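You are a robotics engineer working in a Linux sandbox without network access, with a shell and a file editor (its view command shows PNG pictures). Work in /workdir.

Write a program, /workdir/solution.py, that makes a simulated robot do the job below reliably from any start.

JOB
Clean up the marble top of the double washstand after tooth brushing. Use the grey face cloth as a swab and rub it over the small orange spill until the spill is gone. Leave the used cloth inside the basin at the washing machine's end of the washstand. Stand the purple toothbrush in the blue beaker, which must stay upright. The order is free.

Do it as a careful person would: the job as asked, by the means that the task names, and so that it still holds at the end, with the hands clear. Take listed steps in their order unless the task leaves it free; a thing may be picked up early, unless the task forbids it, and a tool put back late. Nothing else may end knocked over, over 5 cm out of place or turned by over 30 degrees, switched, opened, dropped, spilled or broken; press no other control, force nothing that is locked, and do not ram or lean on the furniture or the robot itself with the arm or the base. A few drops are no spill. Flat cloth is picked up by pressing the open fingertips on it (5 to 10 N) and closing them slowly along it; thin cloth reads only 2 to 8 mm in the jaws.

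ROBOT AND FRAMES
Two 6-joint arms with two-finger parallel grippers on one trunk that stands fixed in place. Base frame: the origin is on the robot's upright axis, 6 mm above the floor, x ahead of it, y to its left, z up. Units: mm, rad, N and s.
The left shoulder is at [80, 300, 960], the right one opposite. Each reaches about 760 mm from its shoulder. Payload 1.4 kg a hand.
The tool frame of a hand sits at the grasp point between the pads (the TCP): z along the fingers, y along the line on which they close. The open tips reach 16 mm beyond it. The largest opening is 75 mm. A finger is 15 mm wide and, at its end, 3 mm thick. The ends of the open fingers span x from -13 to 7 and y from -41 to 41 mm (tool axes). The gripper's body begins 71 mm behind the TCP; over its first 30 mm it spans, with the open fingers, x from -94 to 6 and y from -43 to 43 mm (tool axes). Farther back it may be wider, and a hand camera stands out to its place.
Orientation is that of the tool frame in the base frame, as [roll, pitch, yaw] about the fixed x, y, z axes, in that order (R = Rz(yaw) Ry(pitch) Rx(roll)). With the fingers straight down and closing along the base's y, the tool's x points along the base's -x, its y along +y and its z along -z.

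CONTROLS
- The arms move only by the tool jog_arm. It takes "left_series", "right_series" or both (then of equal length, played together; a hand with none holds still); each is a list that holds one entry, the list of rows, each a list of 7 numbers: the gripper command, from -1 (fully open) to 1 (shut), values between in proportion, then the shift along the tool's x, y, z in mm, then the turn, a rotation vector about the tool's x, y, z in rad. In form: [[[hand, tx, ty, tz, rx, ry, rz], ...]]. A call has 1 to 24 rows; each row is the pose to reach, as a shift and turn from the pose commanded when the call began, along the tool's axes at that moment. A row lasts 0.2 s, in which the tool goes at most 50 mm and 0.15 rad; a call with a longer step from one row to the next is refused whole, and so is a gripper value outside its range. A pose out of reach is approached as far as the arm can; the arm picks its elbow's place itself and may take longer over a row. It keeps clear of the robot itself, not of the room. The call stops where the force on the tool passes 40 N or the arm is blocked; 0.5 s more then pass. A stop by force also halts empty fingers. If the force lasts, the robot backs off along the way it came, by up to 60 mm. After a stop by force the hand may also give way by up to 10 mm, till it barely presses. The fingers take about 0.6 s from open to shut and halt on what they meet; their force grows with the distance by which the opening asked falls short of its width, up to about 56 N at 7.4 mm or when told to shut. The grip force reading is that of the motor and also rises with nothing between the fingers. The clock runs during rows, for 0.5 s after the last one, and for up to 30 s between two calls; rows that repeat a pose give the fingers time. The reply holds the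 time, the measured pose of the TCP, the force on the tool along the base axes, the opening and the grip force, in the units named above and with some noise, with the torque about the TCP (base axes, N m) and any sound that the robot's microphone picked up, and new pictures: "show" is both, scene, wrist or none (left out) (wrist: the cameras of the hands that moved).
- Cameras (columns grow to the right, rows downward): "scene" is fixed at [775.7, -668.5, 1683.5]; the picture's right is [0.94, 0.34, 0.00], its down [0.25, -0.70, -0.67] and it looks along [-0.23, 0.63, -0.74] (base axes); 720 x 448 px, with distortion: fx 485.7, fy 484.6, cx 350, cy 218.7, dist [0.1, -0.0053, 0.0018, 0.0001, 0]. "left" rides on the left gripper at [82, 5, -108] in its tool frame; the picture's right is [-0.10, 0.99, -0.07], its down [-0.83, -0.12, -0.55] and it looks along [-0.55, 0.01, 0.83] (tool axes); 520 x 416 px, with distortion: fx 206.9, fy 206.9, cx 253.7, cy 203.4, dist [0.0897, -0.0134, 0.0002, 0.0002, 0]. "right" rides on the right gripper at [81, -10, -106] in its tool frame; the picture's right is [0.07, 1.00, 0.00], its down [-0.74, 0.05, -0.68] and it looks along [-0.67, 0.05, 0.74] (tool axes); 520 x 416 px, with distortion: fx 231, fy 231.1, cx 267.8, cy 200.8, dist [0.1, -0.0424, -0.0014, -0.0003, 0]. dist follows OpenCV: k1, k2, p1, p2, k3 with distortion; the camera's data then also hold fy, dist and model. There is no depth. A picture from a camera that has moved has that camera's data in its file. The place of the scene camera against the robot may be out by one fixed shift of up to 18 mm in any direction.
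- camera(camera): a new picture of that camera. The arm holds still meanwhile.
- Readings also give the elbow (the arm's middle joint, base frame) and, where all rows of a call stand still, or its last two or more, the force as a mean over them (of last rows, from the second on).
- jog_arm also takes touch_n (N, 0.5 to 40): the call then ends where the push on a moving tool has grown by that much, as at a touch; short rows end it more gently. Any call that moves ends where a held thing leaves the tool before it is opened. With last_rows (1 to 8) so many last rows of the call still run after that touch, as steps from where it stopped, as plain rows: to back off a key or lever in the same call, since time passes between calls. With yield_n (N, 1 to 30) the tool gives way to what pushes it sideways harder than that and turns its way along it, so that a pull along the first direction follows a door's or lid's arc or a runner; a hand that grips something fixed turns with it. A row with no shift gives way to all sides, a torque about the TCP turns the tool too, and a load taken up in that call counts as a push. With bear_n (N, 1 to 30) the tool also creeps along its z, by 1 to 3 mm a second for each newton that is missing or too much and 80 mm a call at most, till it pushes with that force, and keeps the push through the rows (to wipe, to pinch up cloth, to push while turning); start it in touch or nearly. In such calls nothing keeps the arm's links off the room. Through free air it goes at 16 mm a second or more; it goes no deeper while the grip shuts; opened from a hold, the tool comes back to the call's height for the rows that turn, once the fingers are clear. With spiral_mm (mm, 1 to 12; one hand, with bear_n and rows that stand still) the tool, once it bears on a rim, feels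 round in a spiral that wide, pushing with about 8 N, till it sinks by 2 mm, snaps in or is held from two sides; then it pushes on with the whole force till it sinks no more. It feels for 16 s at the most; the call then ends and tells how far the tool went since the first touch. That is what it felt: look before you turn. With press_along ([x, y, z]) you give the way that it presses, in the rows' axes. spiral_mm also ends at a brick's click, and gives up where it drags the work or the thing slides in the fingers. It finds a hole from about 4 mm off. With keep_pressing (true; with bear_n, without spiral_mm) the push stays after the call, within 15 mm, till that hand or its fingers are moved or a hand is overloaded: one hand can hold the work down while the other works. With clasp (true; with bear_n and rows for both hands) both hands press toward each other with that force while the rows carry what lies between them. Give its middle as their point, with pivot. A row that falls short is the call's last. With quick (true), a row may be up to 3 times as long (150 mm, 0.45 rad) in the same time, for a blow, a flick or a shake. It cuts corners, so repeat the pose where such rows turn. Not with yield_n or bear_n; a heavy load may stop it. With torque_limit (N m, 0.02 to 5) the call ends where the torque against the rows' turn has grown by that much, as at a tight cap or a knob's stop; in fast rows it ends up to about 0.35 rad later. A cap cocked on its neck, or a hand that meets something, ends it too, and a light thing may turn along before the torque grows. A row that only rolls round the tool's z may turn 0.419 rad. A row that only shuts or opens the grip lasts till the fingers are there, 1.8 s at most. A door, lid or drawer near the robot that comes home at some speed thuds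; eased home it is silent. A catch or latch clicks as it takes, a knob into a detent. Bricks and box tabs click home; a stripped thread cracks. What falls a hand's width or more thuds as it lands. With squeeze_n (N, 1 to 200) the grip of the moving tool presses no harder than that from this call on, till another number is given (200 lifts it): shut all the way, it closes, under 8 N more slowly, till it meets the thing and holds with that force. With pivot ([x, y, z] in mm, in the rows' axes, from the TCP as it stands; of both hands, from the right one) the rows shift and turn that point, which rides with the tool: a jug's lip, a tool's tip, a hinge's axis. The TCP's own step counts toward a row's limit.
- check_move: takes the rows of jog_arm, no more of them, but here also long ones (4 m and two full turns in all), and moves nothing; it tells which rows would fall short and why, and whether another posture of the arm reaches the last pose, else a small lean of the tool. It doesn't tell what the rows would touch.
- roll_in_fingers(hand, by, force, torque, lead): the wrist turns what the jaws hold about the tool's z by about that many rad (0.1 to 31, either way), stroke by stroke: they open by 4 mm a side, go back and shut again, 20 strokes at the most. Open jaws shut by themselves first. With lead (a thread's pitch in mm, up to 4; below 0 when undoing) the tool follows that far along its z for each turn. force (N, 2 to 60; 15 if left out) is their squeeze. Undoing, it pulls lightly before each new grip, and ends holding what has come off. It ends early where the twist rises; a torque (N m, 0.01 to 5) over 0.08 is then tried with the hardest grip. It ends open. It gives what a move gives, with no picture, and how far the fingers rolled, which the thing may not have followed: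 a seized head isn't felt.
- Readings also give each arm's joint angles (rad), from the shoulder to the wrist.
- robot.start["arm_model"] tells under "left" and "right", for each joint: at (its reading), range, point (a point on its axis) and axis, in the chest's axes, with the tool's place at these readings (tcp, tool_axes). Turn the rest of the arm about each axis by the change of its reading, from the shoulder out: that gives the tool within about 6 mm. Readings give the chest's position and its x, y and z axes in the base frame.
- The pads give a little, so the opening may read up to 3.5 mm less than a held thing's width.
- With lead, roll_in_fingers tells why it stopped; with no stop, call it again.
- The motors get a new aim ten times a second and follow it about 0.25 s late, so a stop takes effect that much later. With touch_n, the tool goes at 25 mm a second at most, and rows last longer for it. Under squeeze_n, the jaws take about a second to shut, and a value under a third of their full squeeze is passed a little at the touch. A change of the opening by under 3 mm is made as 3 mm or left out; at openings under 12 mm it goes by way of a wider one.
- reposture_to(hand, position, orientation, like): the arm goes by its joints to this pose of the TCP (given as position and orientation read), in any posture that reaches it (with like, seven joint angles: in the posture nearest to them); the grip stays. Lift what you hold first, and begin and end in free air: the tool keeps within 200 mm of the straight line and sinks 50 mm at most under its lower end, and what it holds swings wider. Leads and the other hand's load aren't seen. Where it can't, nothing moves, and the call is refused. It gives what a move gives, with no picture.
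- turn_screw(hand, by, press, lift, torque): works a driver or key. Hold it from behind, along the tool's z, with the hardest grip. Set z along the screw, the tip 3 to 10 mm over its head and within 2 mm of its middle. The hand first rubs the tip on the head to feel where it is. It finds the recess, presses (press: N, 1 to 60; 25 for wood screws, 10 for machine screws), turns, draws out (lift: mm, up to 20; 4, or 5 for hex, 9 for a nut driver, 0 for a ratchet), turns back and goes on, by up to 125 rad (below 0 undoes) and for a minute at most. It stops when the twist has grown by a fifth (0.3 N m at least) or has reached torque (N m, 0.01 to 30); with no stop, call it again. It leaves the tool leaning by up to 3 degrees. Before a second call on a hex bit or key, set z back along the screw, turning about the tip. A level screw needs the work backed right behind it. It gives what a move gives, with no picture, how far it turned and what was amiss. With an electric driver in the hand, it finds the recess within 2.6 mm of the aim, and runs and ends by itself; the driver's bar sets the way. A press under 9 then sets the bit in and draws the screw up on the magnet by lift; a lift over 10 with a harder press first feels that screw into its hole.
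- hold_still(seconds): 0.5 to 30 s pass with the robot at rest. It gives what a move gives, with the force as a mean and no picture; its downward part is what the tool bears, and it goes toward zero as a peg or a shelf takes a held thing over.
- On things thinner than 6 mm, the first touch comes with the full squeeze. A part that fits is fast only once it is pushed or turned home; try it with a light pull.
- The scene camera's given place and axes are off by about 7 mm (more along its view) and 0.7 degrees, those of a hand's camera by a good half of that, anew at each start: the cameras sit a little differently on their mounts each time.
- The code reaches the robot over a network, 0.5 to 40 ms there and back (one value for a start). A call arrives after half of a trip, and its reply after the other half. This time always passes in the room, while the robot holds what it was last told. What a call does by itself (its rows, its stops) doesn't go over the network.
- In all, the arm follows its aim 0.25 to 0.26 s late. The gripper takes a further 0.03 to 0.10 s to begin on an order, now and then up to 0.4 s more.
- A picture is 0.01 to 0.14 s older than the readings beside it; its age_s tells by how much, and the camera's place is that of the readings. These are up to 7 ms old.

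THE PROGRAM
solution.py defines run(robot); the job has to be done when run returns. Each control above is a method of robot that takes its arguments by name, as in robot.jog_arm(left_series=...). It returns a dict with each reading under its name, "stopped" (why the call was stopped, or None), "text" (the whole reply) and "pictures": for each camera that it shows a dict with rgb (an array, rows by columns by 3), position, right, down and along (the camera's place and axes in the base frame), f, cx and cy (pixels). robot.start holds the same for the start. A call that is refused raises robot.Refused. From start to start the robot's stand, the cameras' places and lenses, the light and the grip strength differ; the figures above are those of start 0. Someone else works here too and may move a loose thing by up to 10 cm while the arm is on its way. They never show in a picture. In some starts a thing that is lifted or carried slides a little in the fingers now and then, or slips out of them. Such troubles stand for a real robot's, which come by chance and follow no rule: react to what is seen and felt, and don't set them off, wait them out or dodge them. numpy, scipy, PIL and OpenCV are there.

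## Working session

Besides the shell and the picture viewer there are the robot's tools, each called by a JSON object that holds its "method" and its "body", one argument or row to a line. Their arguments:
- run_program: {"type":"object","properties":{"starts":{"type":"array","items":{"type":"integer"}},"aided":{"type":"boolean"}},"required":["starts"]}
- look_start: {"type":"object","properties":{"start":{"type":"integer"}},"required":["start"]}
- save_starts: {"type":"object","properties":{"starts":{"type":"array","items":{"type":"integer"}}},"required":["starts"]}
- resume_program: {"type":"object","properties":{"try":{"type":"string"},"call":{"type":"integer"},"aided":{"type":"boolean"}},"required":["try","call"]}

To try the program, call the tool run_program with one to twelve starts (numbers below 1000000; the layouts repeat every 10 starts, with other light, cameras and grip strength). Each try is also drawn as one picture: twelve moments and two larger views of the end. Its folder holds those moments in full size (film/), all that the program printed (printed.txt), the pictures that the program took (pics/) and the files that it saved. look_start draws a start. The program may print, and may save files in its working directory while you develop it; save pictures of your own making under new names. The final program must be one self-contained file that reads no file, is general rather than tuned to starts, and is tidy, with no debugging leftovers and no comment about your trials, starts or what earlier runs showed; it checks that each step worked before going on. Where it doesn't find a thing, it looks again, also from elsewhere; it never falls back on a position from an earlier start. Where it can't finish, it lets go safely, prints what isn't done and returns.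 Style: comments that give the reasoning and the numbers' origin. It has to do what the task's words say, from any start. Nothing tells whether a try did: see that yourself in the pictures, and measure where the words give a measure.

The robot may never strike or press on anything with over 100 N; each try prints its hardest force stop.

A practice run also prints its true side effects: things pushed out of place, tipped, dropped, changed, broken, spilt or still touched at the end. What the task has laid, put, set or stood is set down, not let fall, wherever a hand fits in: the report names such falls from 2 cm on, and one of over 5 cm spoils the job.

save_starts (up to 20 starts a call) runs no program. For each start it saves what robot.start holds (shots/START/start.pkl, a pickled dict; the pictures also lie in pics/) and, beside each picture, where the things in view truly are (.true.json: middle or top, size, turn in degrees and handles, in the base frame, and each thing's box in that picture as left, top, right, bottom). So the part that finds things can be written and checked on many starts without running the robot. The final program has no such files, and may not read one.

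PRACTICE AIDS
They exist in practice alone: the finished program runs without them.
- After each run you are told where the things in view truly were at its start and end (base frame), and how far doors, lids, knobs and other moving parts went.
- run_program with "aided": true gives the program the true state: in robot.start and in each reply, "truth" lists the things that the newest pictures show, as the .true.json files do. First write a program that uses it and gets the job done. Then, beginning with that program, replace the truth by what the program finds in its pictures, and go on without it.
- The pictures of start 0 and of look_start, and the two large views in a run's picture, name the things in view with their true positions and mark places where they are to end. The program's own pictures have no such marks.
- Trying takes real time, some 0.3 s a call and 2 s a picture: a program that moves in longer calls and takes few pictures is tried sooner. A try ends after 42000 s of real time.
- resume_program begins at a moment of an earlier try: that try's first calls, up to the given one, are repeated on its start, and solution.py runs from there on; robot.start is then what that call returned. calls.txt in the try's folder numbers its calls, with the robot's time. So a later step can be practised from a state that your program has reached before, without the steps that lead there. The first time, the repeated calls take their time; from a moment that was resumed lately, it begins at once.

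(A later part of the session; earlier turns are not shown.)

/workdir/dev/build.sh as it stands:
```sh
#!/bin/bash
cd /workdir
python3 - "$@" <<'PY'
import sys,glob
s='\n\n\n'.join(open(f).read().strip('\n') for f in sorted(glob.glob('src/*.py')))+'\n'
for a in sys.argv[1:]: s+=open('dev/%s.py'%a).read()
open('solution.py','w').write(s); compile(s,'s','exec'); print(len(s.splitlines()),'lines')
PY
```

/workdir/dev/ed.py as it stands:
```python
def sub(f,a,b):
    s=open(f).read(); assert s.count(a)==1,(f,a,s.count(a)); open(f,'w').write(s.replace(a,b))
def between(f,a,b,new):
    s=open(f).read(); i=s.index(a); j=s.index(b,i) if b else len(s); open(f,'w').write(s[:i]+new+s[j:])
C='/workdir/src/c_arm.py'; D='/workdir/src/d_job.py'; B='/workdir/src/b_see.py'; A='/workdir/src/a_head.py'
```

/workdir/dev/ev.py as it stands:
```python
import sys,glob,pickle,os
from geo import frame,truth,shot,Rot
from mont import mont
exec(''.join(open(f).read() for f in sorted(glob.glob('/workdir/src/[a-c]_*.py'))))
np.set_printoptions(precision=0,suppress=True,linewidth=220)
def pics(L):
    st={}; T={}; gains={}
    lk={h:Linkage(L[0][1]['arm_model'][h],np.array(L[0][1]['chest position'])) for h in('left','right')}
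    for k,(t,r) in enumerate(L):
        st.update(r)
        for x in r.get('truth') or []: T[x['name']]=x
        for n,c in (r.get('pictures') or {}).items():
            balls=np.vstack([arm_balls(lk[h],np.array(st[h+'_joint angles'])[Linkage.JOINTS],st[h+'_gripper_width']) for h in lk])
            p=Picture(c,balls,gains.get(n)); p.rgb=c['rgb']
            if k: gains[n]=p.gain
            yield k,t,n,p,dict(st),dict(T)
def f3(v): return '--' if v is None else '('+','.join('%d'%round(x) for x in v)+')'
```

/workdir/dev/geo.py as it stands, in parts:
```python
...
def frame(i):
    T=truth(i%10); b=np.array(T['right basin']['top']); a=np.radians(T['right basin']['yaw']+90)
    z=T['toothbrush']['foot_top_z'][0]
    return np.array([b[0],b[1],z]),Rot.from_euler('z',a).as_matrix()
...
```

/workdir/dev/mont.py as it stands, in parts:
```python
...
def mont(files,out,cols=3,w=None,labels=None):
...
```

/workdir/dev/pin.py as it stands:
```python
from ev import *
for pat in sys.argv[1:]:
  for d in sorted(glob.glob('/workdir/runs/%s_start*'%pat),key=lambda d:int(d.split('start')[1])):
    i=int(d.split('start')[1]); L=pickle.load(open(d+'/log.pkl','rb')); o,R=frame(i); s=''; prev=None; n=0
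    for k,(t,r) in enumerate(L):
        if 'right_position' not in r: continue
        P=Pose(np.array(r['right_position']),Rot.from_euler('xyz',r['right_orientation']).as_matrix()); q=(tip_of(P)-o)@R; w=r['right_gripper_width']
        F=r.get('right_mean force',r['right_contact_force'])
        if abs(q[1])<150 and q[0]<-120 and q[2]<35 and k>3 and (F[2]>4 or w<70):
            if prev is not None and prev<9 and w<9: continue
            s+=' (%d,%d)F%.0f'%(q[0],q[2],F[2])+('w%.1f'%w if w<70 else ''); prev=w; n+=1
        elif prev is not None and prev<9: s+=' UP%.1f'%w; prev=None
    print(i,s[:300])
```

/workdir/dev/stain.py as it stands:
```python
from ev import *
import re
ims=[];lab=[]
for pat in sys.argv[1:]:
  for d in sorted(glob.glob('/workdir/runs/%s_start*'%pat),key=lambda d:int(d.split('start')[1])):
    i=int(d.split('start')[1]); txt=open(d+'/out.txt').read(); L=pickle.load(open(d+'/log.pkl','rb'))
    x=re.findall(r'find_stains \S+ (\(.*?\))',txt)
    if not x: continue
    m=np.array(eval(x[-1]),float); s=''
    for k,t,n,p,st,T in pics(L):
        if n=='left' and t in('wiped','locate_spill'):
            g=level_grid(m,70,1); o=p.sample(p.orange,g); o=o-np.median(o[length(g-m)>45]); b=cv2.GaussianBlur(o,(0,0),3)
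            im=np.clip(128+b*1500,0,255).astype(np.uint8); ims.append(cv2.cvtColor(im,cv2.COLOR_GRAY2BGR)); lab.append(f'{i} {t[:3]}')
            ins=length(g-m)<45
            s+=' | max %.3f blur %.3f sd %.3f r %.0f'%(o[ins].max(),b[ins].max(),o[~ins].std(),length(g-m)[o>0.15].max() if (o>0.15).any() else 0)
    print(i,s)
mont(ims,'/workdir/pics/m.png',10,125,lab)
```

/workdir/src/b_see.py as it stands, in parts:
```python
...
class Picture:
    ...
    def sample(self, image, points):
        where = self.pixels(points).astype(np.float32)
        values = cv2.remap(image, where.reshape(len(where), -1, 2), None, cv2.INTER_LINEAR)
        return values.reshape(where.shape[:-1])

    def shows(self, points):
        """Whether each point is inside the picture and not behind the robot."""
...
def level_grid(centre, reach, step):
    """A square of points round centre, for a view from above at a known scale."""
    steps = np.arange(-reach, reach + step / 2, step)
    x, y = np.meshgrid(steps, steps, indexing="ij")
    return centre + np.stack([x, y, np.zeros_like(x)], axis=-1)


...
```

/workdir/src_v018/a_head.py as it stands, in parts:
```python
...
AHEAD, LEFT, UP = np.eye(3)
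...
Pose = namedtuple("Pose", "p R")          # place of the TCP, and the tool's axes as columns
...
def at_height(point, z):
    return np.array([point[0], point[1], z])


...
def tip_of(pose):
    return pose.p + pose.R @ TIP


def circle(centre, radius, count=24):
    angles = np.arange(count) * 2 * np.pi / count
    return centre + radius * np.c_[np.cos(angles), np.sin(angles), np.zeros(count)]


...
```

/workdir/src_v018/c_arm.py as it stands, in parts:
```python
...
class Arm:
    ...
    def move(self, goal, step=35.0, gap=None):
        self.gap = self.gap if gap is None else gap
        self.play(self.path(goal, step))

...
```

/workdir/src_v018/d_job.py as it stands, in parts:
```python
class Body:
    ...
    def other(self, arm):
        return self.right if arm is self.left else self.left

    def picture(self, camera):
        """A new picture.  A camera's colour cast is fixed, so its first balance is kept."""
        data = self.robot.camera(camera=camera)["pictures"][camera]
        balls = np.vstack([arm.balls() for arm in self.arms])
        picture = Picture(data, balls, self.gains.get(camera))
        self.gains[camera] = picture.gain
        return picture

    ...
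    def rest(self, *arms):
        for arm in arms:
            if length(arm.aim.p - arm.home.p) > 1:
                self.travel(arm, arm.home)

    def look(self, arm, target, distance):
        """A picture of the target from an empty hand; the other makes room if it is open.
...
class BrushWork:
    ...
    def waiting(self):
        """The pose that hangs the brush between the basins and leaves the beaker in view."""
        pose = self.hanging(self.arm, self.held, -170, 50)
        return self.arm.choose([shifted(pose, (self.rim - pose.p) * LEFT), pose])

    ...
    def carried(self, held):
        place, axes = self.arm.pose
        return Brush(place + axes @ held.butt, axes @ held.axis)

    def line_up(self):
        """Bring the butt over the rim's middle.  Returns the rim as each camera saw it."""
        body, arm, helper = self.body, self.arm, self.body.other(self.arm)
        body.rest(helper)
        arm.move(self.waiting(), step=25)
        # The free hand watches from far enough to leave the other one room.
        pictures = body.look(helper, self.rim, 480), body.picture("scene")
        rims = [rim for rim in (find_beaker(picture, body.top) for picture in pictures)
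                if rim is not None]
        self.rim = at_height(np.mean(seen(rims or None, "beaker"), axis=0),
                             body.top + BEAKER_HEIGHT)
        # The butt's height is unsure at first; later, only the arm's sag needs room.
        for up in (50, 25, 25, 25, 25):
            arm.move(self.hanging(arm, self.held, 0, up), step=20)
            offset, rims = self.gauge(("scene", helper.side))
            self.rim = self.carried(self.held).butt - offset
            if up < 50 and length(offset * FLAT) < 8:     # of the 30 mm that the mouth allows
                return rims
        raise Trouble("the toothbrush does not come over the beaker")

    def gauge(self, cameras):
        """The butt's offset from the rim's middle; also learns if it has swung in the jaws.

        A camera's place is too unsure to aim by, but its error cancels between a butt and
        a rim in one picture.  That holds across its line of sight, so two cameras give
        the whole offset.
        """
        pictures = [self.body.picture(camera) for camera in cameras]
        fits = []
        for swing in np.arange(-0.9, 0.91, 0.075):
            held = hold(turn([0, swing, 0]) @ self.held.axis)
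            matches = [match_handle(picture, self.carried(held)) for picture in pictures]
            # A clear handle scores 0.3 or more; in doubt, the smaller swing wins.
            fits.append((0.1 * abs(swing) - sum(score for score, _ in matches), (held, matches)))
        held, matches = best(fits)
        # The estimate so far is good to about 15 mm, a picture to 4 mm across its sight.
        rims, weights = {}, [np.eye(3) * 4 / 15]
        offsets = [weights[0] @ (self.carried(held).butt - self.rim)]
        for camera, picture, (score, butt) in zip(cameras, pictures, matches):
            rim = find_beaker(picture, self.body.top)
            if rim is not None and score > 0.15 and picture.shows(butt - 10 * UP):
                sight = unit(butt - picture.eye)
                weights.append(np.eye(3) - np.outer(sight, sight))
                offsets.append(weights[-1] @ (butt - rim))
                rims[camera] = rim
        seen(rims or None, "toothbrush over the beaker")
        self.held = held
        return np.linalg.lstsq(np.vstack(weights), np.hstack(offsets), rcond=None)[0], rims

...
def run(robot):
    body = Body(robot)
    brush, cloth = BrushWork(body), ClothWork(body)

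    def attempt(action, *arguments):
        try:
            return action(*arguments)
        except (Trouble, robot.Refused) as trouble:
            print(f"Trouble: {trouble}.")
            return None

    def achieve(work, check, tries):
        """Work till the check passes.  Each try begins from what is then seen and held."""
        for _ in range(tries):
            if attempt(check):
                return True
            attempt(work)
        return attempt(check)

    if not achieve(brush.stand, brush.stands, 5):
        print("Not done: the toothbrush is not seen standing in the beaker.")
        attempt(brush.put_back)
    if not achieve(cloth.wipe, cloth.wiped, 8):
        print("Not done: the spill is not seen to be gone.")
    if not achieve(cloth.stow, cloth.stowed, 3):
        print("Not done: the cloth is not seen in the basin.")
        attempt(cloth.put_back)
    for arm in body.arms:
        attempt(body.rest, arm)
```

{"method": "run_program", "body": {
  "starts": [60,61,63,64,65,66,67,68,69,73,77,78]
}}

```text
start 60: the program ran to its end; ended at 165 s after 111 calls; force stops 0; side effects: none; picture: runs/018_start60/film.png
truly, at the start (base frame, mm): grey face cloth middle [441.0, -315.0, 862.0], its own corners [[398.0, -251.0, 824.0], [398.0, -382.0, 823.0], [509.0, -373.0, 871.0], [502.0, -244.0, 871.0]], 75% lying open; right basin top [654.0, -308.0, 738.0], turned -87.0 degrees; toothbrush middle [410.0, 174.0, 867.0], turned -89.0 degrees; rinsing beaker middle [739.0, 83.0, 912.0], turned -72.0 degrees; right basin stopper middle [674.0, -307.0, 751.0], slid to 15.0 (shut 0.0, open 15.0); top vanity drawer middle [576.0, 68.0, 745.0], slid to 0.0 (shut 0.0, open 336.0); left basin stopper middle [637.0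, 462.0, 751.0], slid to 15.0 (shut 0.0, open 15.0); right basin tap lever middle [806.0, -322.0, 1000.0], turned to -0.0 degrees (shut 0.0, open 28.0)
truly, at the end (base frame, mm): grey face cloth middle [647.0, -273.0, 748.0], its own corners [[599.0, -312.0, 743.0], [696.0, -324.0, 752.0], [628.0, -234.0, 741.0], [674.0, -253.0, 738.0]], 38% lying open; right basin top [654.0, -308.0, 738.0], turned -87.0 degrees; toothbrush middle [728.0, 95.0, 943.0], turned 161.0 degrees; rinsing beaker middle [750.0, 86.0, 912.0], turned -80.0 degrees
truly, parts that move: right basin stopper slides from 0 (shut) to 15 (open) mm: 15 at the start, 15 to 15 on the way, 15 at the end; top vanity drawer slides from 0 (shut) to 336 (open) mm: 0 at the start, 0 to 0 on the way, 0 at the end; left basin stopper slides from 0 (shut) to 15 (open) mm: 15 at the start, 15 to 15 on the way, 15 at the end; right basin tap lever turns from 0 (shut) to 28 (open) degrees: -0 at the start, -0 to -0 on the way, -0 at the end; second vanity drawer slides from 0 (shut) to 336 (open) mm: 0 at the start, 0 to 0 on the way, 0 at the end; lavender soap pump slides from 0 (shut) to 12 (open) mm: -0 at the start, -0 to -0 on the way, -0 at the end; left basin tap lever turns from 0 (shut) to 28 (open) degrees: -0 at the start, -0 to -0 on the way, -0 at the end; left basin tap head turns from -60 (shut) to 60 (open) degrees: 58 at the start, 58 to 58 on the way, 58 at the end

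start 61: the program ran to its end; ended at 158 s after 108 calls; force stops 0; side effects: none; picture: runs/018_start61/film.png
truly, at the start (base frame, mm): grey face cloth middle [377.0, -242.0, 876.0], its own corners [[332.0, -180.0, 838.0], [335.0, -310.0, 837.0], [447.0, -299.0, 885.0], [436.0, -170.0, 886.0]], 75% lying open; right basin top [589.0, -229.0, 753.0], turned -86.0 degrees; toothbrush middle [339.0, 228.0, 882.0], turned -79.0 degrees; rinsing beaker middle [671.0, 153.0, 926.0], turned -80.0 degrees; right basin stopper middle [609.0, -228.0, 765.0], slid to 15.0 (shut 0.0, open 15.0)
truly, at the end (base frame, mm): grey face cloth middle [571.0, -204.0, 763.0], its own corners [[551.0, -232.0, 754.0], [564.0, -252.0, 754.0], [587.0, -142.0, 756.0], [556.0, -172.0, 755.0]], 35% lying open; right basin top [589.0, -229.0, 753.0], turned -86.0 degrees; toothbrush middle [647.0, 152.0, 958.0], turned 178.0 degrees; rinsing beaker middle [671.0, 153.0, 926.0], turned -81.0 degrees; top vanity drawer middle [501.0, 145.0, 759.0], slid to 0.0 (shut 0.0, open 336.0)
truly, parts that move: right basin stopper slides from 0 (shut) to 15 (open) mm: 15 at the start, 15 to 15 on the way, 15 at the end; top vanity drawer slides from 0 (shut) to 336 (open) mm: 0 at the start, 0 to 0 on the way, 0 at the end; right basin tap lever turns from 0 (shut) to 28 (open) degrees: -0 at the start, -0 to -0 on the way, -0 at the end; second vanity drawer slides from 0 (shut) to 336 (open) mm: 0 at the start, 0 to 0 on the way, 0 at the end; left basin stopper slides from 0 (shut) to 15 (open) mm: 15 at the start, 15 to 15 on the way, 15 at the end; lavender soap pump slides from 0 (shut) to 12 (open) mm: -0 at the start, -0 to -0 on the way, -0 at the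 end; left basin tap lever turns from 0 (shut) to 28 (open) degrees: -0 at the start, -0 to -0 on the way, -0 at the end; right basin tap head turns from -60 (shut) to 60 (open) degrees: 22 at the start, 22 to 22 on the way, 22 at the end

start 63: the program ran to its end; ended at 161 s after 110 calls; force stops 0; side effects: none; picture: runs/018_start63/film.png
truly, at the start (base frame, mm): grey face cloth middle [388.0, -477.0, 877.0], its own corners [[353.0, -410.0, 839.0], [337.0, -539.0, 838.0], [449.0, -544.0, 886.0], [457.0, -415.0, 886.0]], 75% lying open; right basin top [600.0, -496.0, 753.0], turned -94.0 degrees; toothbrush middle [427.0, 29.0, 882.0], turned -85.0 degrees; rinsing beaker middle [724.0, -119.0, 927.0], turned -111.0 degrees; top vanity drawer middle [568.0, -114.0, 760.0], slid to 0.0 (shut 0.0, open 336.0); left basin stopper middle [676.0, 270.0, 766.0], slid to 15.0 (shut 0.0, open 15.0); right basin stopper middle [620.0, -498.0, 766.0], slid to 15.0 (shut 0.0, open 15.0); second vanity drawer middle [558.0, -113.0, 577.0], slid to 0.0 (shut 0.0, open 336.0)
truly, at the end (base frame, mm): grey face cloth middle [580.0, -441.0, 766.0], its own corners [[543.0, -493.0, 758.0], [598.0, -482.0, 749.0], [630.0, -414.0, 760.0], [555.0, -439.0, 760.0]], 31% lying open; right basin top [600.0, -496.0, 753.0], turned -94.0 degrees; toothbrush middle [701.0, -125.0, 958.0], turned -166.0 degrees; rinsing beaker middle [724.0, -119.0, 927.0], turned -111.0 degrees
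truly, parts that move: top vanity drawer slides from 0 (shut) to 336 (open) mm: 0 at the start, 0 to 0 on the way, 0 at the end; left basin stopper slides from 0 (shut) to 15 (open) mm: 15 at the start, 15 to 15 on the way, 15 at the end; right basin stopper slides from 0 (shut) to 15 (open) mm: 15 at the start, 15 to 15 on the way, 15 at the end; second vanity drawer slides from 0 (shut) to 336 (open) mm: 0 at the start, 0 to 0 on the way, 0 at the end; left basin tap lever turns from 0 (shut) to 28 (open) degrees: -0 at the start, -0 to -0 on the way, -0 at the end; lavender soap pump slides from 0 (shut) to 12 (open) mm: -0 at the start, -0 to -0 on the way, -0 at the end; left basin tap head turns from -60 (shut) to 60 (open) degrees: 58 at the start, 58 to 58 on the way, 58 at the end; right basin tap lever turns from 0 (shut) to 28 (open) degrees: -0 at the start, -0 to -0 on the way, -0 at the end

start 64: the program ran to its end; ended at 152 s after 107 calls; force stops 0; side effects: none; picture: runs/018_start64/film.png
truly, at the start (base frame, mm): grey face cloth middle [378.0, -247.0, 873.0], its own corners [[335.0, -184.0, 834.0], [333.0, -314.0, 834.0], [445.0, -307.0, 881.0], [439.0, -178.0, 882.0]], 75% lying open; right basin top [590.0, -243.0, 749.0], turned -88.0 degrees; toothbrush middle [352.0, 238.0, 878.0], turned -90.0 degrees; rinsing beaker middle [678.0, 157.0, 923.0], turned -99.0 degrees; top vanity drawer middle [515.0, 134.0, 756.0], slid to 0.0 (shut 0.0, open 336.0); right basin stopper middle [610.0, -242.0, 761.0], slid to 15.0 (shut 0.0, open 15.0); second vanity drawer middle [506.0, 134.0, 572.0], slid to 0.0 (shut 0.0, open 336.0)
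truly, at the end (base frame, mm): grey face cloth middle [591.0, -217.0, 766.0], its own corners [[541.0, -283.0, 753.0], [661.0, -253.0, 751.0], [589.0, -137.0, 772.0], [587.0, -149.0, 754.0]], 53% lying open; right basin top [590.0, -243.0, 749.0], turned -88.0 degrees; toothbrush middle [654.0, 161.0, 953.0], turned 172.0 degrees; rinsing beaker middle [678.0, 157.0, 923.0], turned -98.0 degrees; top vanity drawer middle [515.0, 134.0, 756.0], slid to 0.0 (shut 0.0, open 336.0)
truly, parts that move: top vanity drawer slides from 0 (shut) to 336 (open) mm: 0 at the start, 0 to 0 on the way, 0 at the end; right basin stopper slides from 0 (shut) to 15 (open) mm: 15 at the start, 15 to 15 on the way, 15 at the end; second vanity drawer slides from 0 (shut) to 336 (open) mm: 0 at the start, 0 to 0 on the way, 0 at the end; right basin tap lever turns from 0 (shut) to 28 (open) degrees: -0 at the start, -0 to -0 on the way, -0 at the end; left basin stopper slides from 0 (shut) to 15 (open) mm: 15 at the start, 15 to 15 on the way, 15 at the end; right basin tap head turns from -60 (shut) to 60 (open) degrees: 22 at the start, 22 to 22 on the way, 22 at the end; lavender soap pump slides from 0 (shut) to 12 (open) mm: -0 at the start, -0 to -0 on the way, -0 at the end; left basin tap lever turns from 0 (shut) to 28 (open) degrees: -0 at the start, -0 to -0 on the way, -0 at the end

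start 65: the program ran to its end; ended at 161 s after 108 calls; force stops 0; side effects: none; picture: runs/018_start65/film.png
truly, at the start (base frame, mm): grey face cloth middle [451.0, -275.0, 861.0], its own corners [[410.0, -211.0, 822.0], [405.0, -341.0, 822.0], [517.0, -337.0, 869.0], [515.0, -208.0, 870.0]], 75% lying open; right basin top [663.0, -277.0, 737.0], turned -89.0 degrees; toothbrush middle [441.0, 191.0, 866.0], turned -94.0 degrees; rinsing beaker middle [777.0, 84.0, 911.0], turned -101.0 degrees; top vanity drawer middle [600.0, 102.0, 744.0], slid to 0.0 (shut 0.0, open 336.0); right basin stopper middle [683.0, -277.0, 749.0], slid to 15.0 (shut 0.0, open 15.0); left basin stopper middle [677.0, 493.0, 749.0], slid to 15.0 (shut 0.0, open 15.0); second vanity drawer middle [590.0, 102.0, 561.0], slid to 0.0 (shut 0.0, open 336.0); right basin tap lever middle [815.0, -297.0, 999.0], turned to -0.0 degrees (shut 0.0, open 28.0)
truly, at the end (base frame, mm): grey face cloth middle [660.0, -234.0, 749.0], its own corners [[638.0, -309.0, 738.0], [680.0, -289.0, 731.0], [657.0, -162.0, 750.0], [619.0, -200.0, 745.0]], 34% lying open; right basin top [663.0, -277.0, 737.0], turned -89.0 degrees; toothbrush middle [754.0, 91.0, 941.0], turned 165.0 degrees; rinsing beaker middle [777.0, 84.0, 911.0], turned -102.0 degrees
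truly, parts that move: top vanity drawer slides from 0 (shut) to 336 (open) mm: 0 at the start, 0 to 0 on the way, 0 at the end; right basin stopper slides from 0 (shut) to 15 (open) mm: 15 at the start, 15 to 15 on the way, 15 at the end; left basin stopper slides from 0 (shut) to 15 (open) mm: 15 at the start, 15 to 15 on the way, 15 at the end; second vanity drawer slides from 0 (shut) to 336 (open) mm: 0 at the start, 0 to 0 on the way, 0 at the end; right basin tap lever turns from 0 (shut) to 28 (open) degrees: -0 at the start, -0 to -0 on the way, -0 at the end; left basin tap lever turns from 0 (shut) to 28 (open) degrees: -0 at the start, -0 to -0 on the way, -0 at the end; lavender soap pump slides from 0 (shut) to 12 (open) mm: -0 at the start, -0 to -0 on the way, -0 at the end; right basin tap head turns from -60 (shut) to 60 (open) degrees: 22 at the start, 22 to 22 on the way, 22 at the end

start 66: the program ran to its end; ended at 219 s after 146 calls; force stops 0; side effects: none; picture: runs/018_start66/film.png
truly, at the start (base frame, mm): grey face cloth middle [386.0, -587.0, 895.0], its own corners [[399.0, -575.0, 890.0], [370.0, -653.0, 878.0], [361.0, -625.0, 876.0], [442.0, -551.0, 883.0]], 39% lying open; right basin top [593.0, -584.0, 753.0], turned -90.0 degrees; toothbrush middle [385.0, -71.0, 882.0], turned -90.0 degrees; rinsing beaker middle [705.0, -189.0, 926.0], turned -89.0 degrees; top vanity drawer middle [535.0, -204.0, 760.0], slid to 0.0 (shut 0.0, open 336.0); second vanity drawer middle [525.0, -204.0, 576.0], slid to 0.0 (shut 0.0, open 336.0); right basin stopper middle [613.0, -584.0, 765.0], slid to 15.0 (shut 0.0, open 15.0)
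truly, at the end (base frame, mm): grey face cloth middle [602.0, -534.0, 765.0], its own corners [[640.0, -507.0, 756.0], [617.0, -567.0, 749.0], [594.0, -577.0, 747.0], [617.0, -476.0, 779.0]], 28% lying open; right basin top [593.0, -584.0, 753.0], turned -90.0 degrees; toothbrush middle [683.0, -198.0, 965.0], turned -167.0 degrees; rinsing beaker middle [705.0, -189.0, 926.0], turned -89.0 degrees; nail lamp sixty seconds button middle [501.0, 659.0, 972.0], slid to -0.0 (shut 0.0, open 3.0); top vanity drawer middle [535.0, -204.0, 760.0], slid to 0.0 (shut 0.0, open 336.0)
truly, parts that move: top vanity drawer slides from 0 (shut) to 336 (open) mm: 0 at the start, 0 to 0 on the way, 0 at the end; second vanity drawer slides from 0 (shut) to 336 (open) mm: 0 at the start, 0 to 0 on the way, 0 at the end; right basin stopper slides from 0 (shut) to 15 (open) mm: 15 at the start, 15 to 15 on the way, 15 at the end; nail lamp sixty seconds button slides from 0 (shut) to 3 (open) mm: -0 at the start, -0 to -0 on the way, -0 at the end; left basin stopper slides from 0 (shut) to 15 (open) mm: 15 at the start, 15 to 15 on the way, 15 at the end; nail lamp thirty seconds button slides from 0 (shut) to 3 (open) mm: -0 at the start, -0 to -0 on the way, -0 at the end; lavender soap pump slides from 0 (shut) to 12 (open) mm: -0 at the start, -0 to -0 on the way, -0 at the end; left basin tap lever turns from 0 (shut) to 28 (open) degrees: -0 at the start, -0 to -0 on the way, -0 at the end
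Trouble: stopped in row 4 (right hand): the held thing left the tool; the commanded pose is now the measured one.
Trouble: the toothbrush is not to be seen.

start 67: the program ran to its end; ended at 192 s after 126 calls; force stops 0; side effects: none; picture: runs/018_start67/film.png
truly, at the start (base frame, mm): grey face cloth middle [450.0, -222.0, 860.0], its own corners [[417.0, -153.0, 822.0], [397.0, -282.0, 821.0], [508.0, -291.0, 869.0], [521.0, -162.0, 870.0]], 75% lying open; right basin top [661.0, -248.0, 737.0], turned -96.0 degrees; toothbrush middle [514.0, 272.0, 866.0], turned -81.0 degrees; rinsing beaker middle [795.0, 117.0, 910.0], turned -93.0 degrees; right basin stopper middle [681.0, -251.0, 749.0], slid to 15.0 (shut 0.0, open 15.0); top vanity drawer middle [641.0, 135.0, 743.0], slid to 0.0 (shut 0.0, open 336.0); right basin tap lever middle [810.0, -285.0, 998.0], turned to -0.0 degrees (shut 0.0, open 28.0); second vanity drawer middle [632.0, 136.0, 560.0], slid to 0.0 (shut 0.0, open 336.0)
truly, at the end (base frame, mm): grey face cloth middle [626.0, -197.0, 755.0], its own corners [[618.0, -238.0, 740.0], [673.0, -259.0, 755.0], [645.0, -116.0, 756.0], [570.0, -205.0, 760.0]], 49% lying open; right basin top [661.0, -248.0, 737.0], turned -96.0 degrees; toothbrush middle [771.0, 121.0, 941.0], turned 170.0 degrees; rinsing beaker middle [795.0, 117.0, 910.0], turned -93.0 degrees
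truly, parts that move: right basin stopper slides from 0 (shut) to 15 (open) mm: 15 at the start, 15 to 15 on the way, 15 at the end; top vanity drawer slides from 0 (shut) to 336 (open) mm: 0 at the start, 0 to 0 on the way, 0 at the end; right basin tap lever turns from 0 (shut) to 28 (open) degrees: -0 at the start, -0 to -0 on the way, -0 at the end; second vanity drawer slides from 0 (shut) to 336 (open) mm: 0 at the start, 0 to 0 on the way, 0 at the end; left basin tap lever turns from 0 (shut) to 28 (open) degrees: -0 at the start, -0 to -0 on the way, -0 at the end; left basin stopper slides from 0 (shut) to 15 (open) mm: 15 at the start, 15 to 15 on the way, 15 at the end; lavender soap pump slides from 0 (shut) to 12 (open) mm: -0 at the start, -0 to -0 on the way, -0 at the end; right basin tap head turns from -60 (shut) to 60 (open) degrees: 22 at the start, 22 to 22 on the way, 22 at the end
Trouble: the toothbrush is not to be seen.

start 68: the program ran to its end; ended at 158 s after 110 calls; force stops 0; side effects: none; picture: runs/018_start68/film.png
truly, at the start (base frame, mm): grey face cloth middle [452.0, -266.0, 860.0], its own corners [[405.0, -206.0, 822.0], [412.0, -336.0, 821.0], [523.0, -321.0, 869.0], [508.0, -192.0, 869.0]], 75% lying open; right basin top [663.0, -246.0, 736.0], turned -84.0 degrees; toothbrush middle [385.0, 223.0, 865.0], turned -84.0 degrees; rinsing beaker middle [712.0, 156.0, 910.0], turned -76.0 degrees; top vanity drawer middle [562.0, 124.0, 743.0], slid to 0.0 (shut 0.0, open 336.0); right basin stopper middle [683.0, -244.0, 749.0], slid to 15.0 (shut 0.0, open 15.0); left basin stopper middle [598.0, 521.0, 749.0], slid to 15.0 (shut 0.0, open 15.0); second vanity drawer middle [552.0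, 123.0, 560.0], slid to 0.0 (shut 0.0, open 336.0); left basin tap lever middle [760.0, 463.0, 998.0], turned to -0.0 degrees (shut 0.0, open 28.0); right basin tap lever middle [816.0, -251.0, 998.0], turned to -0.0 degrees (shut 0.0, open 28.0)
truly, at the end (base frame, mm): grey face cloth middle [650.0, -190.0, 755.0], its own corners [[645.0, -210.0, 735.0], [683.0, -223.0, 732.0], [641.0, -116.0, 754.0], [625.0, -178.0, 740.0]], 32% lying open; right basin top [663.0, -246.0, 736.0], turned -84.0 degrees; toothbrush middle [689.0, 162.0, 940.0], turned 169.0 degrees; rinsing beaker middle [712.0, 156.0, 910.0], turned -76.0 degrees
truly, parts that move: top vanity drawer slides from 0 (shut) to 336 (open) mm: 0 at the start, 0 to 0 on the way, 0 at the end; right basin stopper slides from 0 (shut) to 15 (open) mm: 15 at the start, 15 to 15 on the way, 15 at the end; left basin stopper slides from 0 (shut) to 15 (open) mm: 15 at the start, 15 to 15 on the way, 15 at the end; second vanity drawer slides from 0 (shut) to 336 (open) mm: 0 at the start, 0 to 0 on the way, 0 at the end; left basin tap lever turns from 0 (shut) to 28 (open) degrees: -0 at the start, -0 to -0 on the way, -0 at the end; right basin tap lever turns from 0 (shut) to 28 (open) degrees: -0 at the start, -0 to -0 on the way, -0 at the end; left basin tap head turns from -60 (shut) to 60 (open) degrees: 58 at the start, 58 to 58 on the way, 58 at the end; lavender soap pump slides from 0 (shut) to 12 (open) mm: -0 at the start, -0 to -0 on the way, -0 at the end

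start 69: the program ran to its end; ended at 171 s after 112 calls; force stops 0; side effects: none; picture: runs/018_start69/film.png
truly, at the start (base frame, mm): grey face cloth middle [434.0, -236.0, 879.0], its own corners [[509.0, -222.0, 890.0], [415.0, -310.0, 873.0], [427.0, -293.0, 873.0], [458.0, -167.0, 876.0]], 49% lying open; right basin top [657.0, -296.0, 748.0], turned -88.0 degrees; toothbrush middle [422.0, 206.0, 877.0], turned -90.0 degrees; rinsing beaker middle [773.0, 83.0, 922.0], turned -73.0 degrees; top vanity drawer middle [585.0, 82.0, 755.0], slid to 0.0 (shut 0.0, open 336.0); right basin stopper middle [677.0, -295.0, 760.0], slid to 15.0 (shut 0.0, open 15.0); left basin stopper middle [653.0, 474.0, 760.0], slid to 15.0 (shut 0.0, open 15.0); talc jar lid middle [552.0, -333.0, 506.0], turned -88.0 degrees
truly, at the end (base frame, mm): grey face cloth middle [641.0, -260.0, 762.0], its own corners [[634.0, -182.0, 771.0], [658.0, -257.0, 747.0], [673.0, -269.0, 749.0], [607.0, -241.0, 754.0]], 29% lying open; right basin top [657.0, -296.0, 748.0], turned -88.0 degrees; toothbrush middle [749.0, 87.0, 952.0], turned 170.0 degrees; rinsing beaker middle [773.0, 83.0, 922.0], turned -73.0 degrees
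truly, parts that move: top vanity drawer slides from 0 (shut) to 336 (open) mm: 0 at the start, 0 to 0 on the way, 0 at the end; right basin stopper slides from 0 (shut) to 15 (open) mm: 15 at the start, 15 to 15 on the way, 15 at the end; left basin stopper slides from 0 (shut) to 15 (open) mm: 15 at the start, 15 to 15 on the way, 15 at the end; left basin tap lever turns from 0 (shut) to 28 (open) degrees: -0 at the start, -0 to -0 on the way, -0 at the end; second vanity drawer slides from 0 (shut) to 336 (open) mm: 0 at the start, 0 to 0 on the way, 0 at the end; lavender soap pump slides from 0 (shut) to 12 (open) mm: -0 at the start, -0 to -0 on the way, -0 at the end; right basin tap lever turns from 0 (shut) to 28 (open) degrees: -0 at the start, -0 to -0 on the way, -0 at the end; left basin tap head turns from -60 (shut) to 60 (open) degrees: 58 at the start, 58 to 58 on the way, 58 at the end

start 73: the program ran to its end; ended at 163 s after 110 calls; force stops 0; side effects: none; picture: runs/018_start73/film.png
truly, at the start (base frame, mm): grey face cloth middle [388.0, -477.0, 877.0], its own corners [[353.0, -410.0, 839.0], [337.0, -539.0, 838.0], [449.0, -544.0, 886.0], [457.0, -415.0, 886.0]], 75% lying open; right basin top [600.0, -496.0, 753.0], turned -94.0 degrees; toothbrush middle [427.0, 29.0, 882.0], turned -85.0 degrees; rinsing beaker middle [724.0, -119.0, 927.0], turned -111.0 degrees; top vanity drawer middle [568.0, -114.0, 760.0], slid to 0.0 (shut 0.0, open 336.0); left basin stopper middle [676.0, 270.0, 766.0], slid to 15.0 (shut 0.0, open 15.0); right basin stopper middle [620.0, -498.0, 766.0], slid to 15.0 (shut 0.0, open 15.0); second vanity drawer middle [558.0, -113.0, 577.0], slid to 0.0 (shut 0.0, open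 336.0)
truly, at the end (base frame, mm): grey face cloth middle [589.0, -447.0, 767.0], its own corners [[521.0, -487.0, 769.0], [566.0, -511.0, 755.0], [625.0, -377.0, 769.0], [564.0, -406.0, 764.0]], 40% lying open; right basin top [600.0, -496.0, 753.0], turned -94.0 degrees; toothbrush middle [701.0, -125.0, 958.0], turned -165.0 degrees; rinsing beaker middle [724.0, -119.0, 927.0], turned -111.0 degrees
truly, parts that move: top vanity drawer slides from 0 (shut) to 336 (open) mm: 0 at the start, 0 to 0 on the way, 0 at the end; left basin stopper slides from 0 (shut) to 15 (open) mm: 15 at the start, 15 to 15 on the way, 15 at the end; right basin stopper slides from 0 (shut) to 15 (open) mm: 15 at the start, 15 to 15 on the way, 15 at the end; second vanity drawer slides from 0 (shut) to 336 (open) mm: 0 at the start, 0 to 0 on the way, 0 at the end; left basin tap lever turns from 0 (shut) to 28 (open) degrees: -0 at the start, -0 to -0 on the way, -0 at the end; lavender soap pump slides from 0 (shut) to 12 (open) mm: -0 at the start, -0 to -0 on the way, -0 at the end; left basin tap head turns from -60 (shut) to 60 (open) degrees: 58 at the start, 58 to 58 on the way, 58 at the end; right basin tap lever turns from 0 (shut) to 28 (open) degrees: -0 at the start, -0 to -0 on the way, -0 at the end

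start 77: the program ran to its end; ended at 188 s after 126 calls; force stops 0; side effects: none; picture: runs/018_start77/film.png
truly, at the start (base frame, mm): grey face cloth middle [450.0, -222.0, 860.0], its own corners [[417.0, -153.0, 822.0], [397.0, -282.0, 821.0], [508.0, -291.0, 869.0], [521.0, -162.0, 870.0]], 75% lying open; right basin top [661.0, -248.0, 737.0], turned -96.0 degrees; toothbrush middle [514.0, 272.0, 866.0], turned -81.0 degrees; rinsing beaker middle [795.0, 117.0, 910.0], turned -93.0 degrees; right basin stopper middle [681.0, -251.0, 749.0], slid to 15.0 (shut 0.0, open 15.0); top vanity drawer middle [641.0, 135.0, 743.0], slid to 0.0 (shut 0.0, open 336.0); right basin tap lever middle [810.0, -285.0, 998.0], turned to -0.0 degrees (shut 0.0, open 28.0); second vanity drawer middle [632.0, 136.0, 560.0], slid to 0.0 (shut 0.0, open 336.0)
truly, at the end (base frame, mm): grey face cloth middle [623.0, -198.0, 757.0], its own corners [[647.0, -243.0, 734.0], [671.0, -254.0, 731.0], [640.0, -114.0, 757.0], [600.0, -198.0, 749.0]], 45% lying open; right basin top [661.0, -248.0, 737.0], turned -96.0 degrees; toothbrush middle [767.0, 119.0, 947.0], turned 163.0 degrees; rinsing beaker middle [795.0, 117.0, 910.0], turned -93.0 degrees
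truly, parts that move: right basin stopper slides from 0 (shut) to 15 (open) mm: 15 at the start, 15 to 15 on the way, 15 at the end; top vanity drawer slides from 0 (shut) to 336 (open) mm: 0 at the start, 0 to 0 on the way, 0 at the end; right basin tap lever turns from 0 (shut) to 28 (open) degrees: -0 at the start, -0 to -0 on the way, -0 at the end; second vanity drawer slides from 0 (shut) to 336 (open) mm: 0 at the start, 0 to 0 on the way, 0 at the end; left basin stopper slides from 0 (shut) to 15 (open) mm: 15 at the start, 15 to 15 on the way, 15 at the end; left basin tap lever turns from 0 (shut) to 28 (open) degrees: -0 at the start, -0 to -0 on the way, -0 at the end; lavender soap pump slides from 0 (shut) to 12 (open) mm: -0 at the start, -0 to -0 on the way, -0 at the end; right basin tap head turns from -60 (shut) to 60 (open) degrees: 22 at the start, 22 to 22 on the way, 22 at the end
Trouble: the toothbrush is not to be seen.

start 78: the program ran to its end; ended at 160 s after 115 calls; force stops 0; side effects: none; picture: runs/018_start78/film.png
truly, at the start (base frame, mm): grey face cloth middle [452.0, -266.0, 860.0], its own corners [[405.0, -206.0, 822.0], [412.0, -336.0, 821.0], [523.0, -321.0, 869.0], [508.0, -192.0, 869.0]], 75% lying open; right basin top [663.0, -246.0, 736.0], turned -84.0 degrees; toothbrush middle [385.0, 223.0, 865.0], turned -84.0 degrees; rinsing beaker middle [712.0, 156.0, 910.0], turned -76.0 degrees; top vanity drawer middle [562.0, 124.0, 743.0], slid to 0.0 (shut 0.0, open 336.0); right basin stopper middle [683.0, -244.0, 749.0], slid to 15.0 (shut 0.0, open 15.0); left basin stopper middle [598.0, 521.0, 749.0], slid to 15.0 (shut 0.0, open 15.0); second vanity drawer middle [552.0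, 123.0, 560.0], slid to 0.0 (shut 0.0, open 336.0); left basin tap lever middle [760.0, 463.0, 998.0], turned to -0.0 degrees (shut 0.0, open 28.0); right basin tap lever middle [816.0, -251.0, 998.0], turned to -0.0 degrees (shut 0.0, open 28.0)
truly, at the end (base frame, mm): grey face cloth middle [653.0, -207.0, 746.0], its own corners [[628.0, -263.0, 737.0], [670.0, -229.0, 748.0], [642.0, -151.0, 744.0], [618.0, -217.0, 738.0]], 36% lying open; right basin top [663.0, -246.0, 736.0], turned -84.0 degrees; toothbrush middle [688.0, 160.0, 940.0], turned 171.0 degrees; rinsing beaker middle [712.0, 156.0, 910.0], turned -76.0 degrees
truly, parts that move: top vanity drawer slides from 0 (shut) to 336 (open) mm: 0 at the start, 0 to 0 on the way, 0 at the end; right basin stopper slides from 0 (shut) to 15 (open) mm: 15 at the start, 15 to 15 on the way, 15 at the end; left basin stopper slides from 0 (shut) to 15 (open) mm: 15 at the start, 15 to 15 on the way, 15 at the end; second vanity drawer slides from 0 (shut) to 336 (open) mm: 0 at the start, 0 to 0 on the way, 0 at the end; left basin tap lever turns from 0 (shut) to 28 (open) degrees: -0 at the start, -0 to -0 on the way, -0 at the end; right basin tap lever turns from 0 (shut) to 28 (open) degrees: -0 at the start, -0 to -0 on the way, -0 at the end; left basin tap head turns from -60 (shut) to 60 (open) degrees: 58 at the start, 58 to 58 on the way, 58 at the end; lavender soap pump slides from 0 (shut) to 12 (open) mm: -0 at the start, -0 to -0 on the way, -0 at the end
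```

```bash
cd /workdir/dev; python3 stain.py 018 | awk '{printf "%s:%s ",$1,$4}'; echo; python3 pin.py 018 | awk '{print $1,$2,$NF}' | tr '\n' ';'; echo; awk '/BrushWork.line_up/,/ClothWork.wipe/' ../runs/018_start60/out.txt | grep 'gauge \|move l\|find_beaker' | cut -c1-125 | head -16; python3 rep.py 018 | grep -o "^[0-9]*\|lineup \[[^]]*\]" | tr '\n' ' '
```

```text
60:0.053 61:0.036 63:0.031 64:0.045 65:0.063 66:0.025 67:0.044 68:0.057 69:0.043 73:0.048 77:0.034 78:0.029 
60 (-228,2)F6 UP7.3;61 (-233,0)F8 UP6.7;63 (-243,1)F6 UP2.6;64 (-222,0)F7 UP2.4;65 (-223,0)F6 UP6.6;66 (-223,3)F4 UP4.4;67 (-242,1)F7 UP6.9;68 (-225,1)F4 UP2.0;69 (-227,3)F5 UP4.2;73 (-239,1)F7 UP2.2;77 (-242,1)F7 UP2.2;78 (-233,0)F5 UP3.0;
[19] move l P(533,52,1133) -> -- e(-2,2,6) lean 1.58 F(3,-1,3) w4.5
[22] find_beaker pic21r 861.0 -> (747,103,1007)
[22] find_beaker pic22s 861.0 -> --
[23] move l P(708,114,1134) -> -- e(-4,-2,2) lean 1.58 F(-8,2,-3) w4.5
[25] find_beaker pic24s 861.0 -> --
[25] find_beaker pic25r 861.0 -> (743,102,1009)
[25] gauge scene right -> (16,-2,58) r(743,102,1009) heldB(109,0,65)(-89,0,-45)
[26] move l P(713,108,1115) -> -- e(-3,0,5) lean 1.36 F(-13,4,-5) w4.5
[28] find_beaker pic27s 861.0 -> --
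[28] find_beaker pic28r 861.0 -> (742,101,1009)
[28] gauge scene right -> (-3,1,29) r(742,101,1009) heldB(109,0,65)(-89,0,-45)
[29] move l P(724,104,984) -> -- e(-1,0,12) lean 1.36 F(-2,1,2) w4.5
[30] find_beaker pic30r 861.0 -> (751,104,1011)
[31] move l P(723,104,999) -> -- e(-1,0,-2) lean 1.36 F(-3,1,-2) w4.5
[33] move l P(714,107,1036) -> -- e(0,-1,-15) lean 1.36 F(0,0,-3) w33.8
[34] move l P(648,126,1081) -> -- e(2,0,-5) lean 1.36 F(10,-3,2) w33.8
60 lineup ['r'] 61 lineup ['sr'] 63 lineup ['sl'] 64 lineup ['sr'] 65 lineup ['sr'] 66 lineup ['sl'] 67 lineup ['sr'] 68 lineup ['sr'] 69 lineup ['sr'] 73 lineup ['sl'] 77 lineup ['sr'] 78 lineup ['sr'] 
```

View /workdir/pics/m.png

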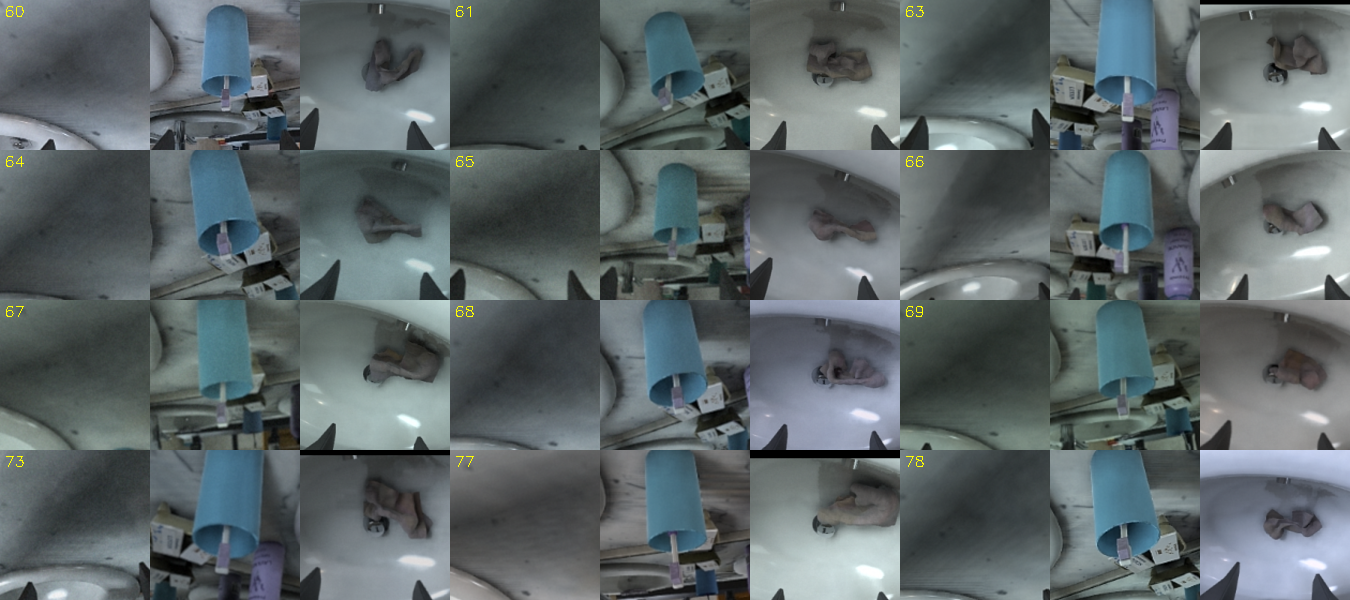

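```bash
cd /workdir/dev; python3 - <<'E'
from ed import *
between(D,'    def line_up(self):','        rims = [rim for rim in','''    def views(self):
        """The beaker as the scene camera and the free hand see it.

        That hand watches from far enough to leave the other one room, and steps aside
        where it may hide the beaker or the brush from the scene camera.
        """
        body, helper = self.body, self.body.other(self.arm)
        scene = body.picture("scene")
        if not all(scene.shows(circle(self.rim + up * UP, 55)).all() for up in (-90, -25, 40)):
            body.rest(helper)
            scene = body.picture("scene")
        return {"scene": scene, helper.side: body.look(helper, self.rim, 480)}

    def line_up(self):
        """Bring the butt over the rim's middle.  Returns the rim as each camera saw it."""
        body, arm = self.body, self.arm
        body.rest(body.other(arm))
        arm.move(self.waiting(), step=25)
''')
sub(D,"for picture in pictures)\n                if rim","for picture in self.views().values())\n                if rim")
sub(D,'self.gauge(("scene", helper.side))','self.gauge(self.views())')
sub(D,'def gauge(self, cameras):','def gauge(self, views):')
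sub(D,'        pictures = [self.body.picture(camera) for camera in cameras]\n','')
sub(D,'self.carried(held)) for picture in pictures]','self.carried(held)) for picture in views.values()]')
sub(D,'for camera, picture, (score, butt) in zip(cameras, pictures, matches):','for (camera, picture), (score, butt) in zip(views.items(), matches):')
sub(D,'brush.stands, 5)','brush.stands, 6)')
E
./build.sh tracer; awk 'length>100{print FILENAME": "FNR}' ../src/*.py
cat > t17.py <<'E'
from ev import *
ims=[];lab=[]
for i in (63,67,77,64,66,69):
    L=pickle.load(open('/workdir/runs/018_start%d/log.pkl'%i,'rb')); o,R=frame(i)
    p=[p for k,t,n,p,st,T in pics(L) if t=='hover' and n=='right'][-1]
    r=[r for t,r in L if t=='gather'][0]; tip=tip_of(Pose(np.array(r['right_position']),Rot.from_euler('xyz',r['right_orientation']).as_matrix()))
    g=level_grid(at_height(tip,o[2]),90,1); im=np.dstack([p.sample(p.rgb[...,c].copy(),g) for c in (2,1,0)])
    for s in(-39,39): cv2.rectangle(im,(90+s-2,83),(90+s+2,98),(0,0,255),1)
    ims.append(im); lab.append(str(i))
mont(ims,'/workdir/pics/m.png',6,180,lab)
E
python3 t17.py
```

```text
1220 lines
```

View /workdir/pics/m.png

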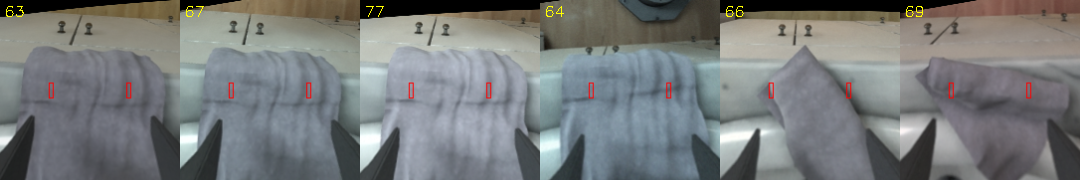

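```bash
cd /workdir && cat dev/build.sh && dev/build.sh tracer && python3 -m py_compile solution.py && wc -l solution.py src/*.py && diff -r src src_v018
```

```text
#!/bin/bash
cd /workdir
python3 - "$@" <<'PY'
import sys,glob
s='\n\n\n'.join(open(f).read().strip('\n') for f in sorted(glob.glob('src/*.py')))+'\n'
for a in sys.argv[1:]: s+=open('dev/%s.py'%a).read()
open('solution.py','w').write(s); compile(s,'s','exec'); print(len(s.splitlines()),'lines')
PY
1220 lines
  1220 solution.py
   109 src/a_head.py
   304 src/b_see.py
   227 src/c_arm.py
   510 src/d_job.py
  2370 total
diff -r src/d_job.py src_v018/d_job.py
229,241d228
<     def views(self):
<         """The beaker as the scene camera and the free hand see it.
< 
<         That hand watches from far enough to leave the other one room, and steps aside
<         where it may hide the beaker or the brush from the scene camera.
<         """
<         body, helper = self.body, self.body.other(self.arm)
<         scene = body.picture("scene")
<         if not all(scene.shows(circle(self.rim + up * UP, 55)).all() for up in (-90, -25, 40)):
<             body.rest(helper)
<             scene = body.picture("scene")
<         return {"scene": scene, helper.side: body.look(helper, self.rim, 480)}
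< 
244,245c231,232
<         body, arm = self.body, self.arm
<         body.rest(body.other(arm))
---
>         body, arm, helper = self.body, self.arm, self.body.other(self.arm)
>         body.rest(helper)
247c234,236
<         rims = [rim for rim in (find_beaker(picture, body.top) for picture in self.views().values())
---
>         # The free hand watches from far enough to leave the other one room.
>         pictures = body.look(helper, self.rim, 480), body.picture("scene")
>         rims = [rim for rim in (find_beaker(picture, body.top) for picture in pictures)
254c243
<             offset, rims = self.gauge(self.views())
---
>             offset, rims = self.gauge(("scene", helper.side))
260c249
<     def gauge(self, views):
---
>     def gauge(self, cameras):
266a256
>         pictures = [self.body.picture(camera) for camera in cameras]
270c260
<             matches = [match_handle(picture, self.carried(held)) for picture in views.values()]
---
>             matches = [match_handle(picture, self.carried(held)) for picture in pictures]
277c267
<         for (camera, picture), (score, butt) in zip(views.items(), matches):
---
>         for camera, picture, (score, butt) in zip(cameras, pictures, matches):
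501c491
<     if not achieve(brush.stand, brush.stands, 6):
---
>     if not achieve(brush.stand, brush.stands, 5):
```

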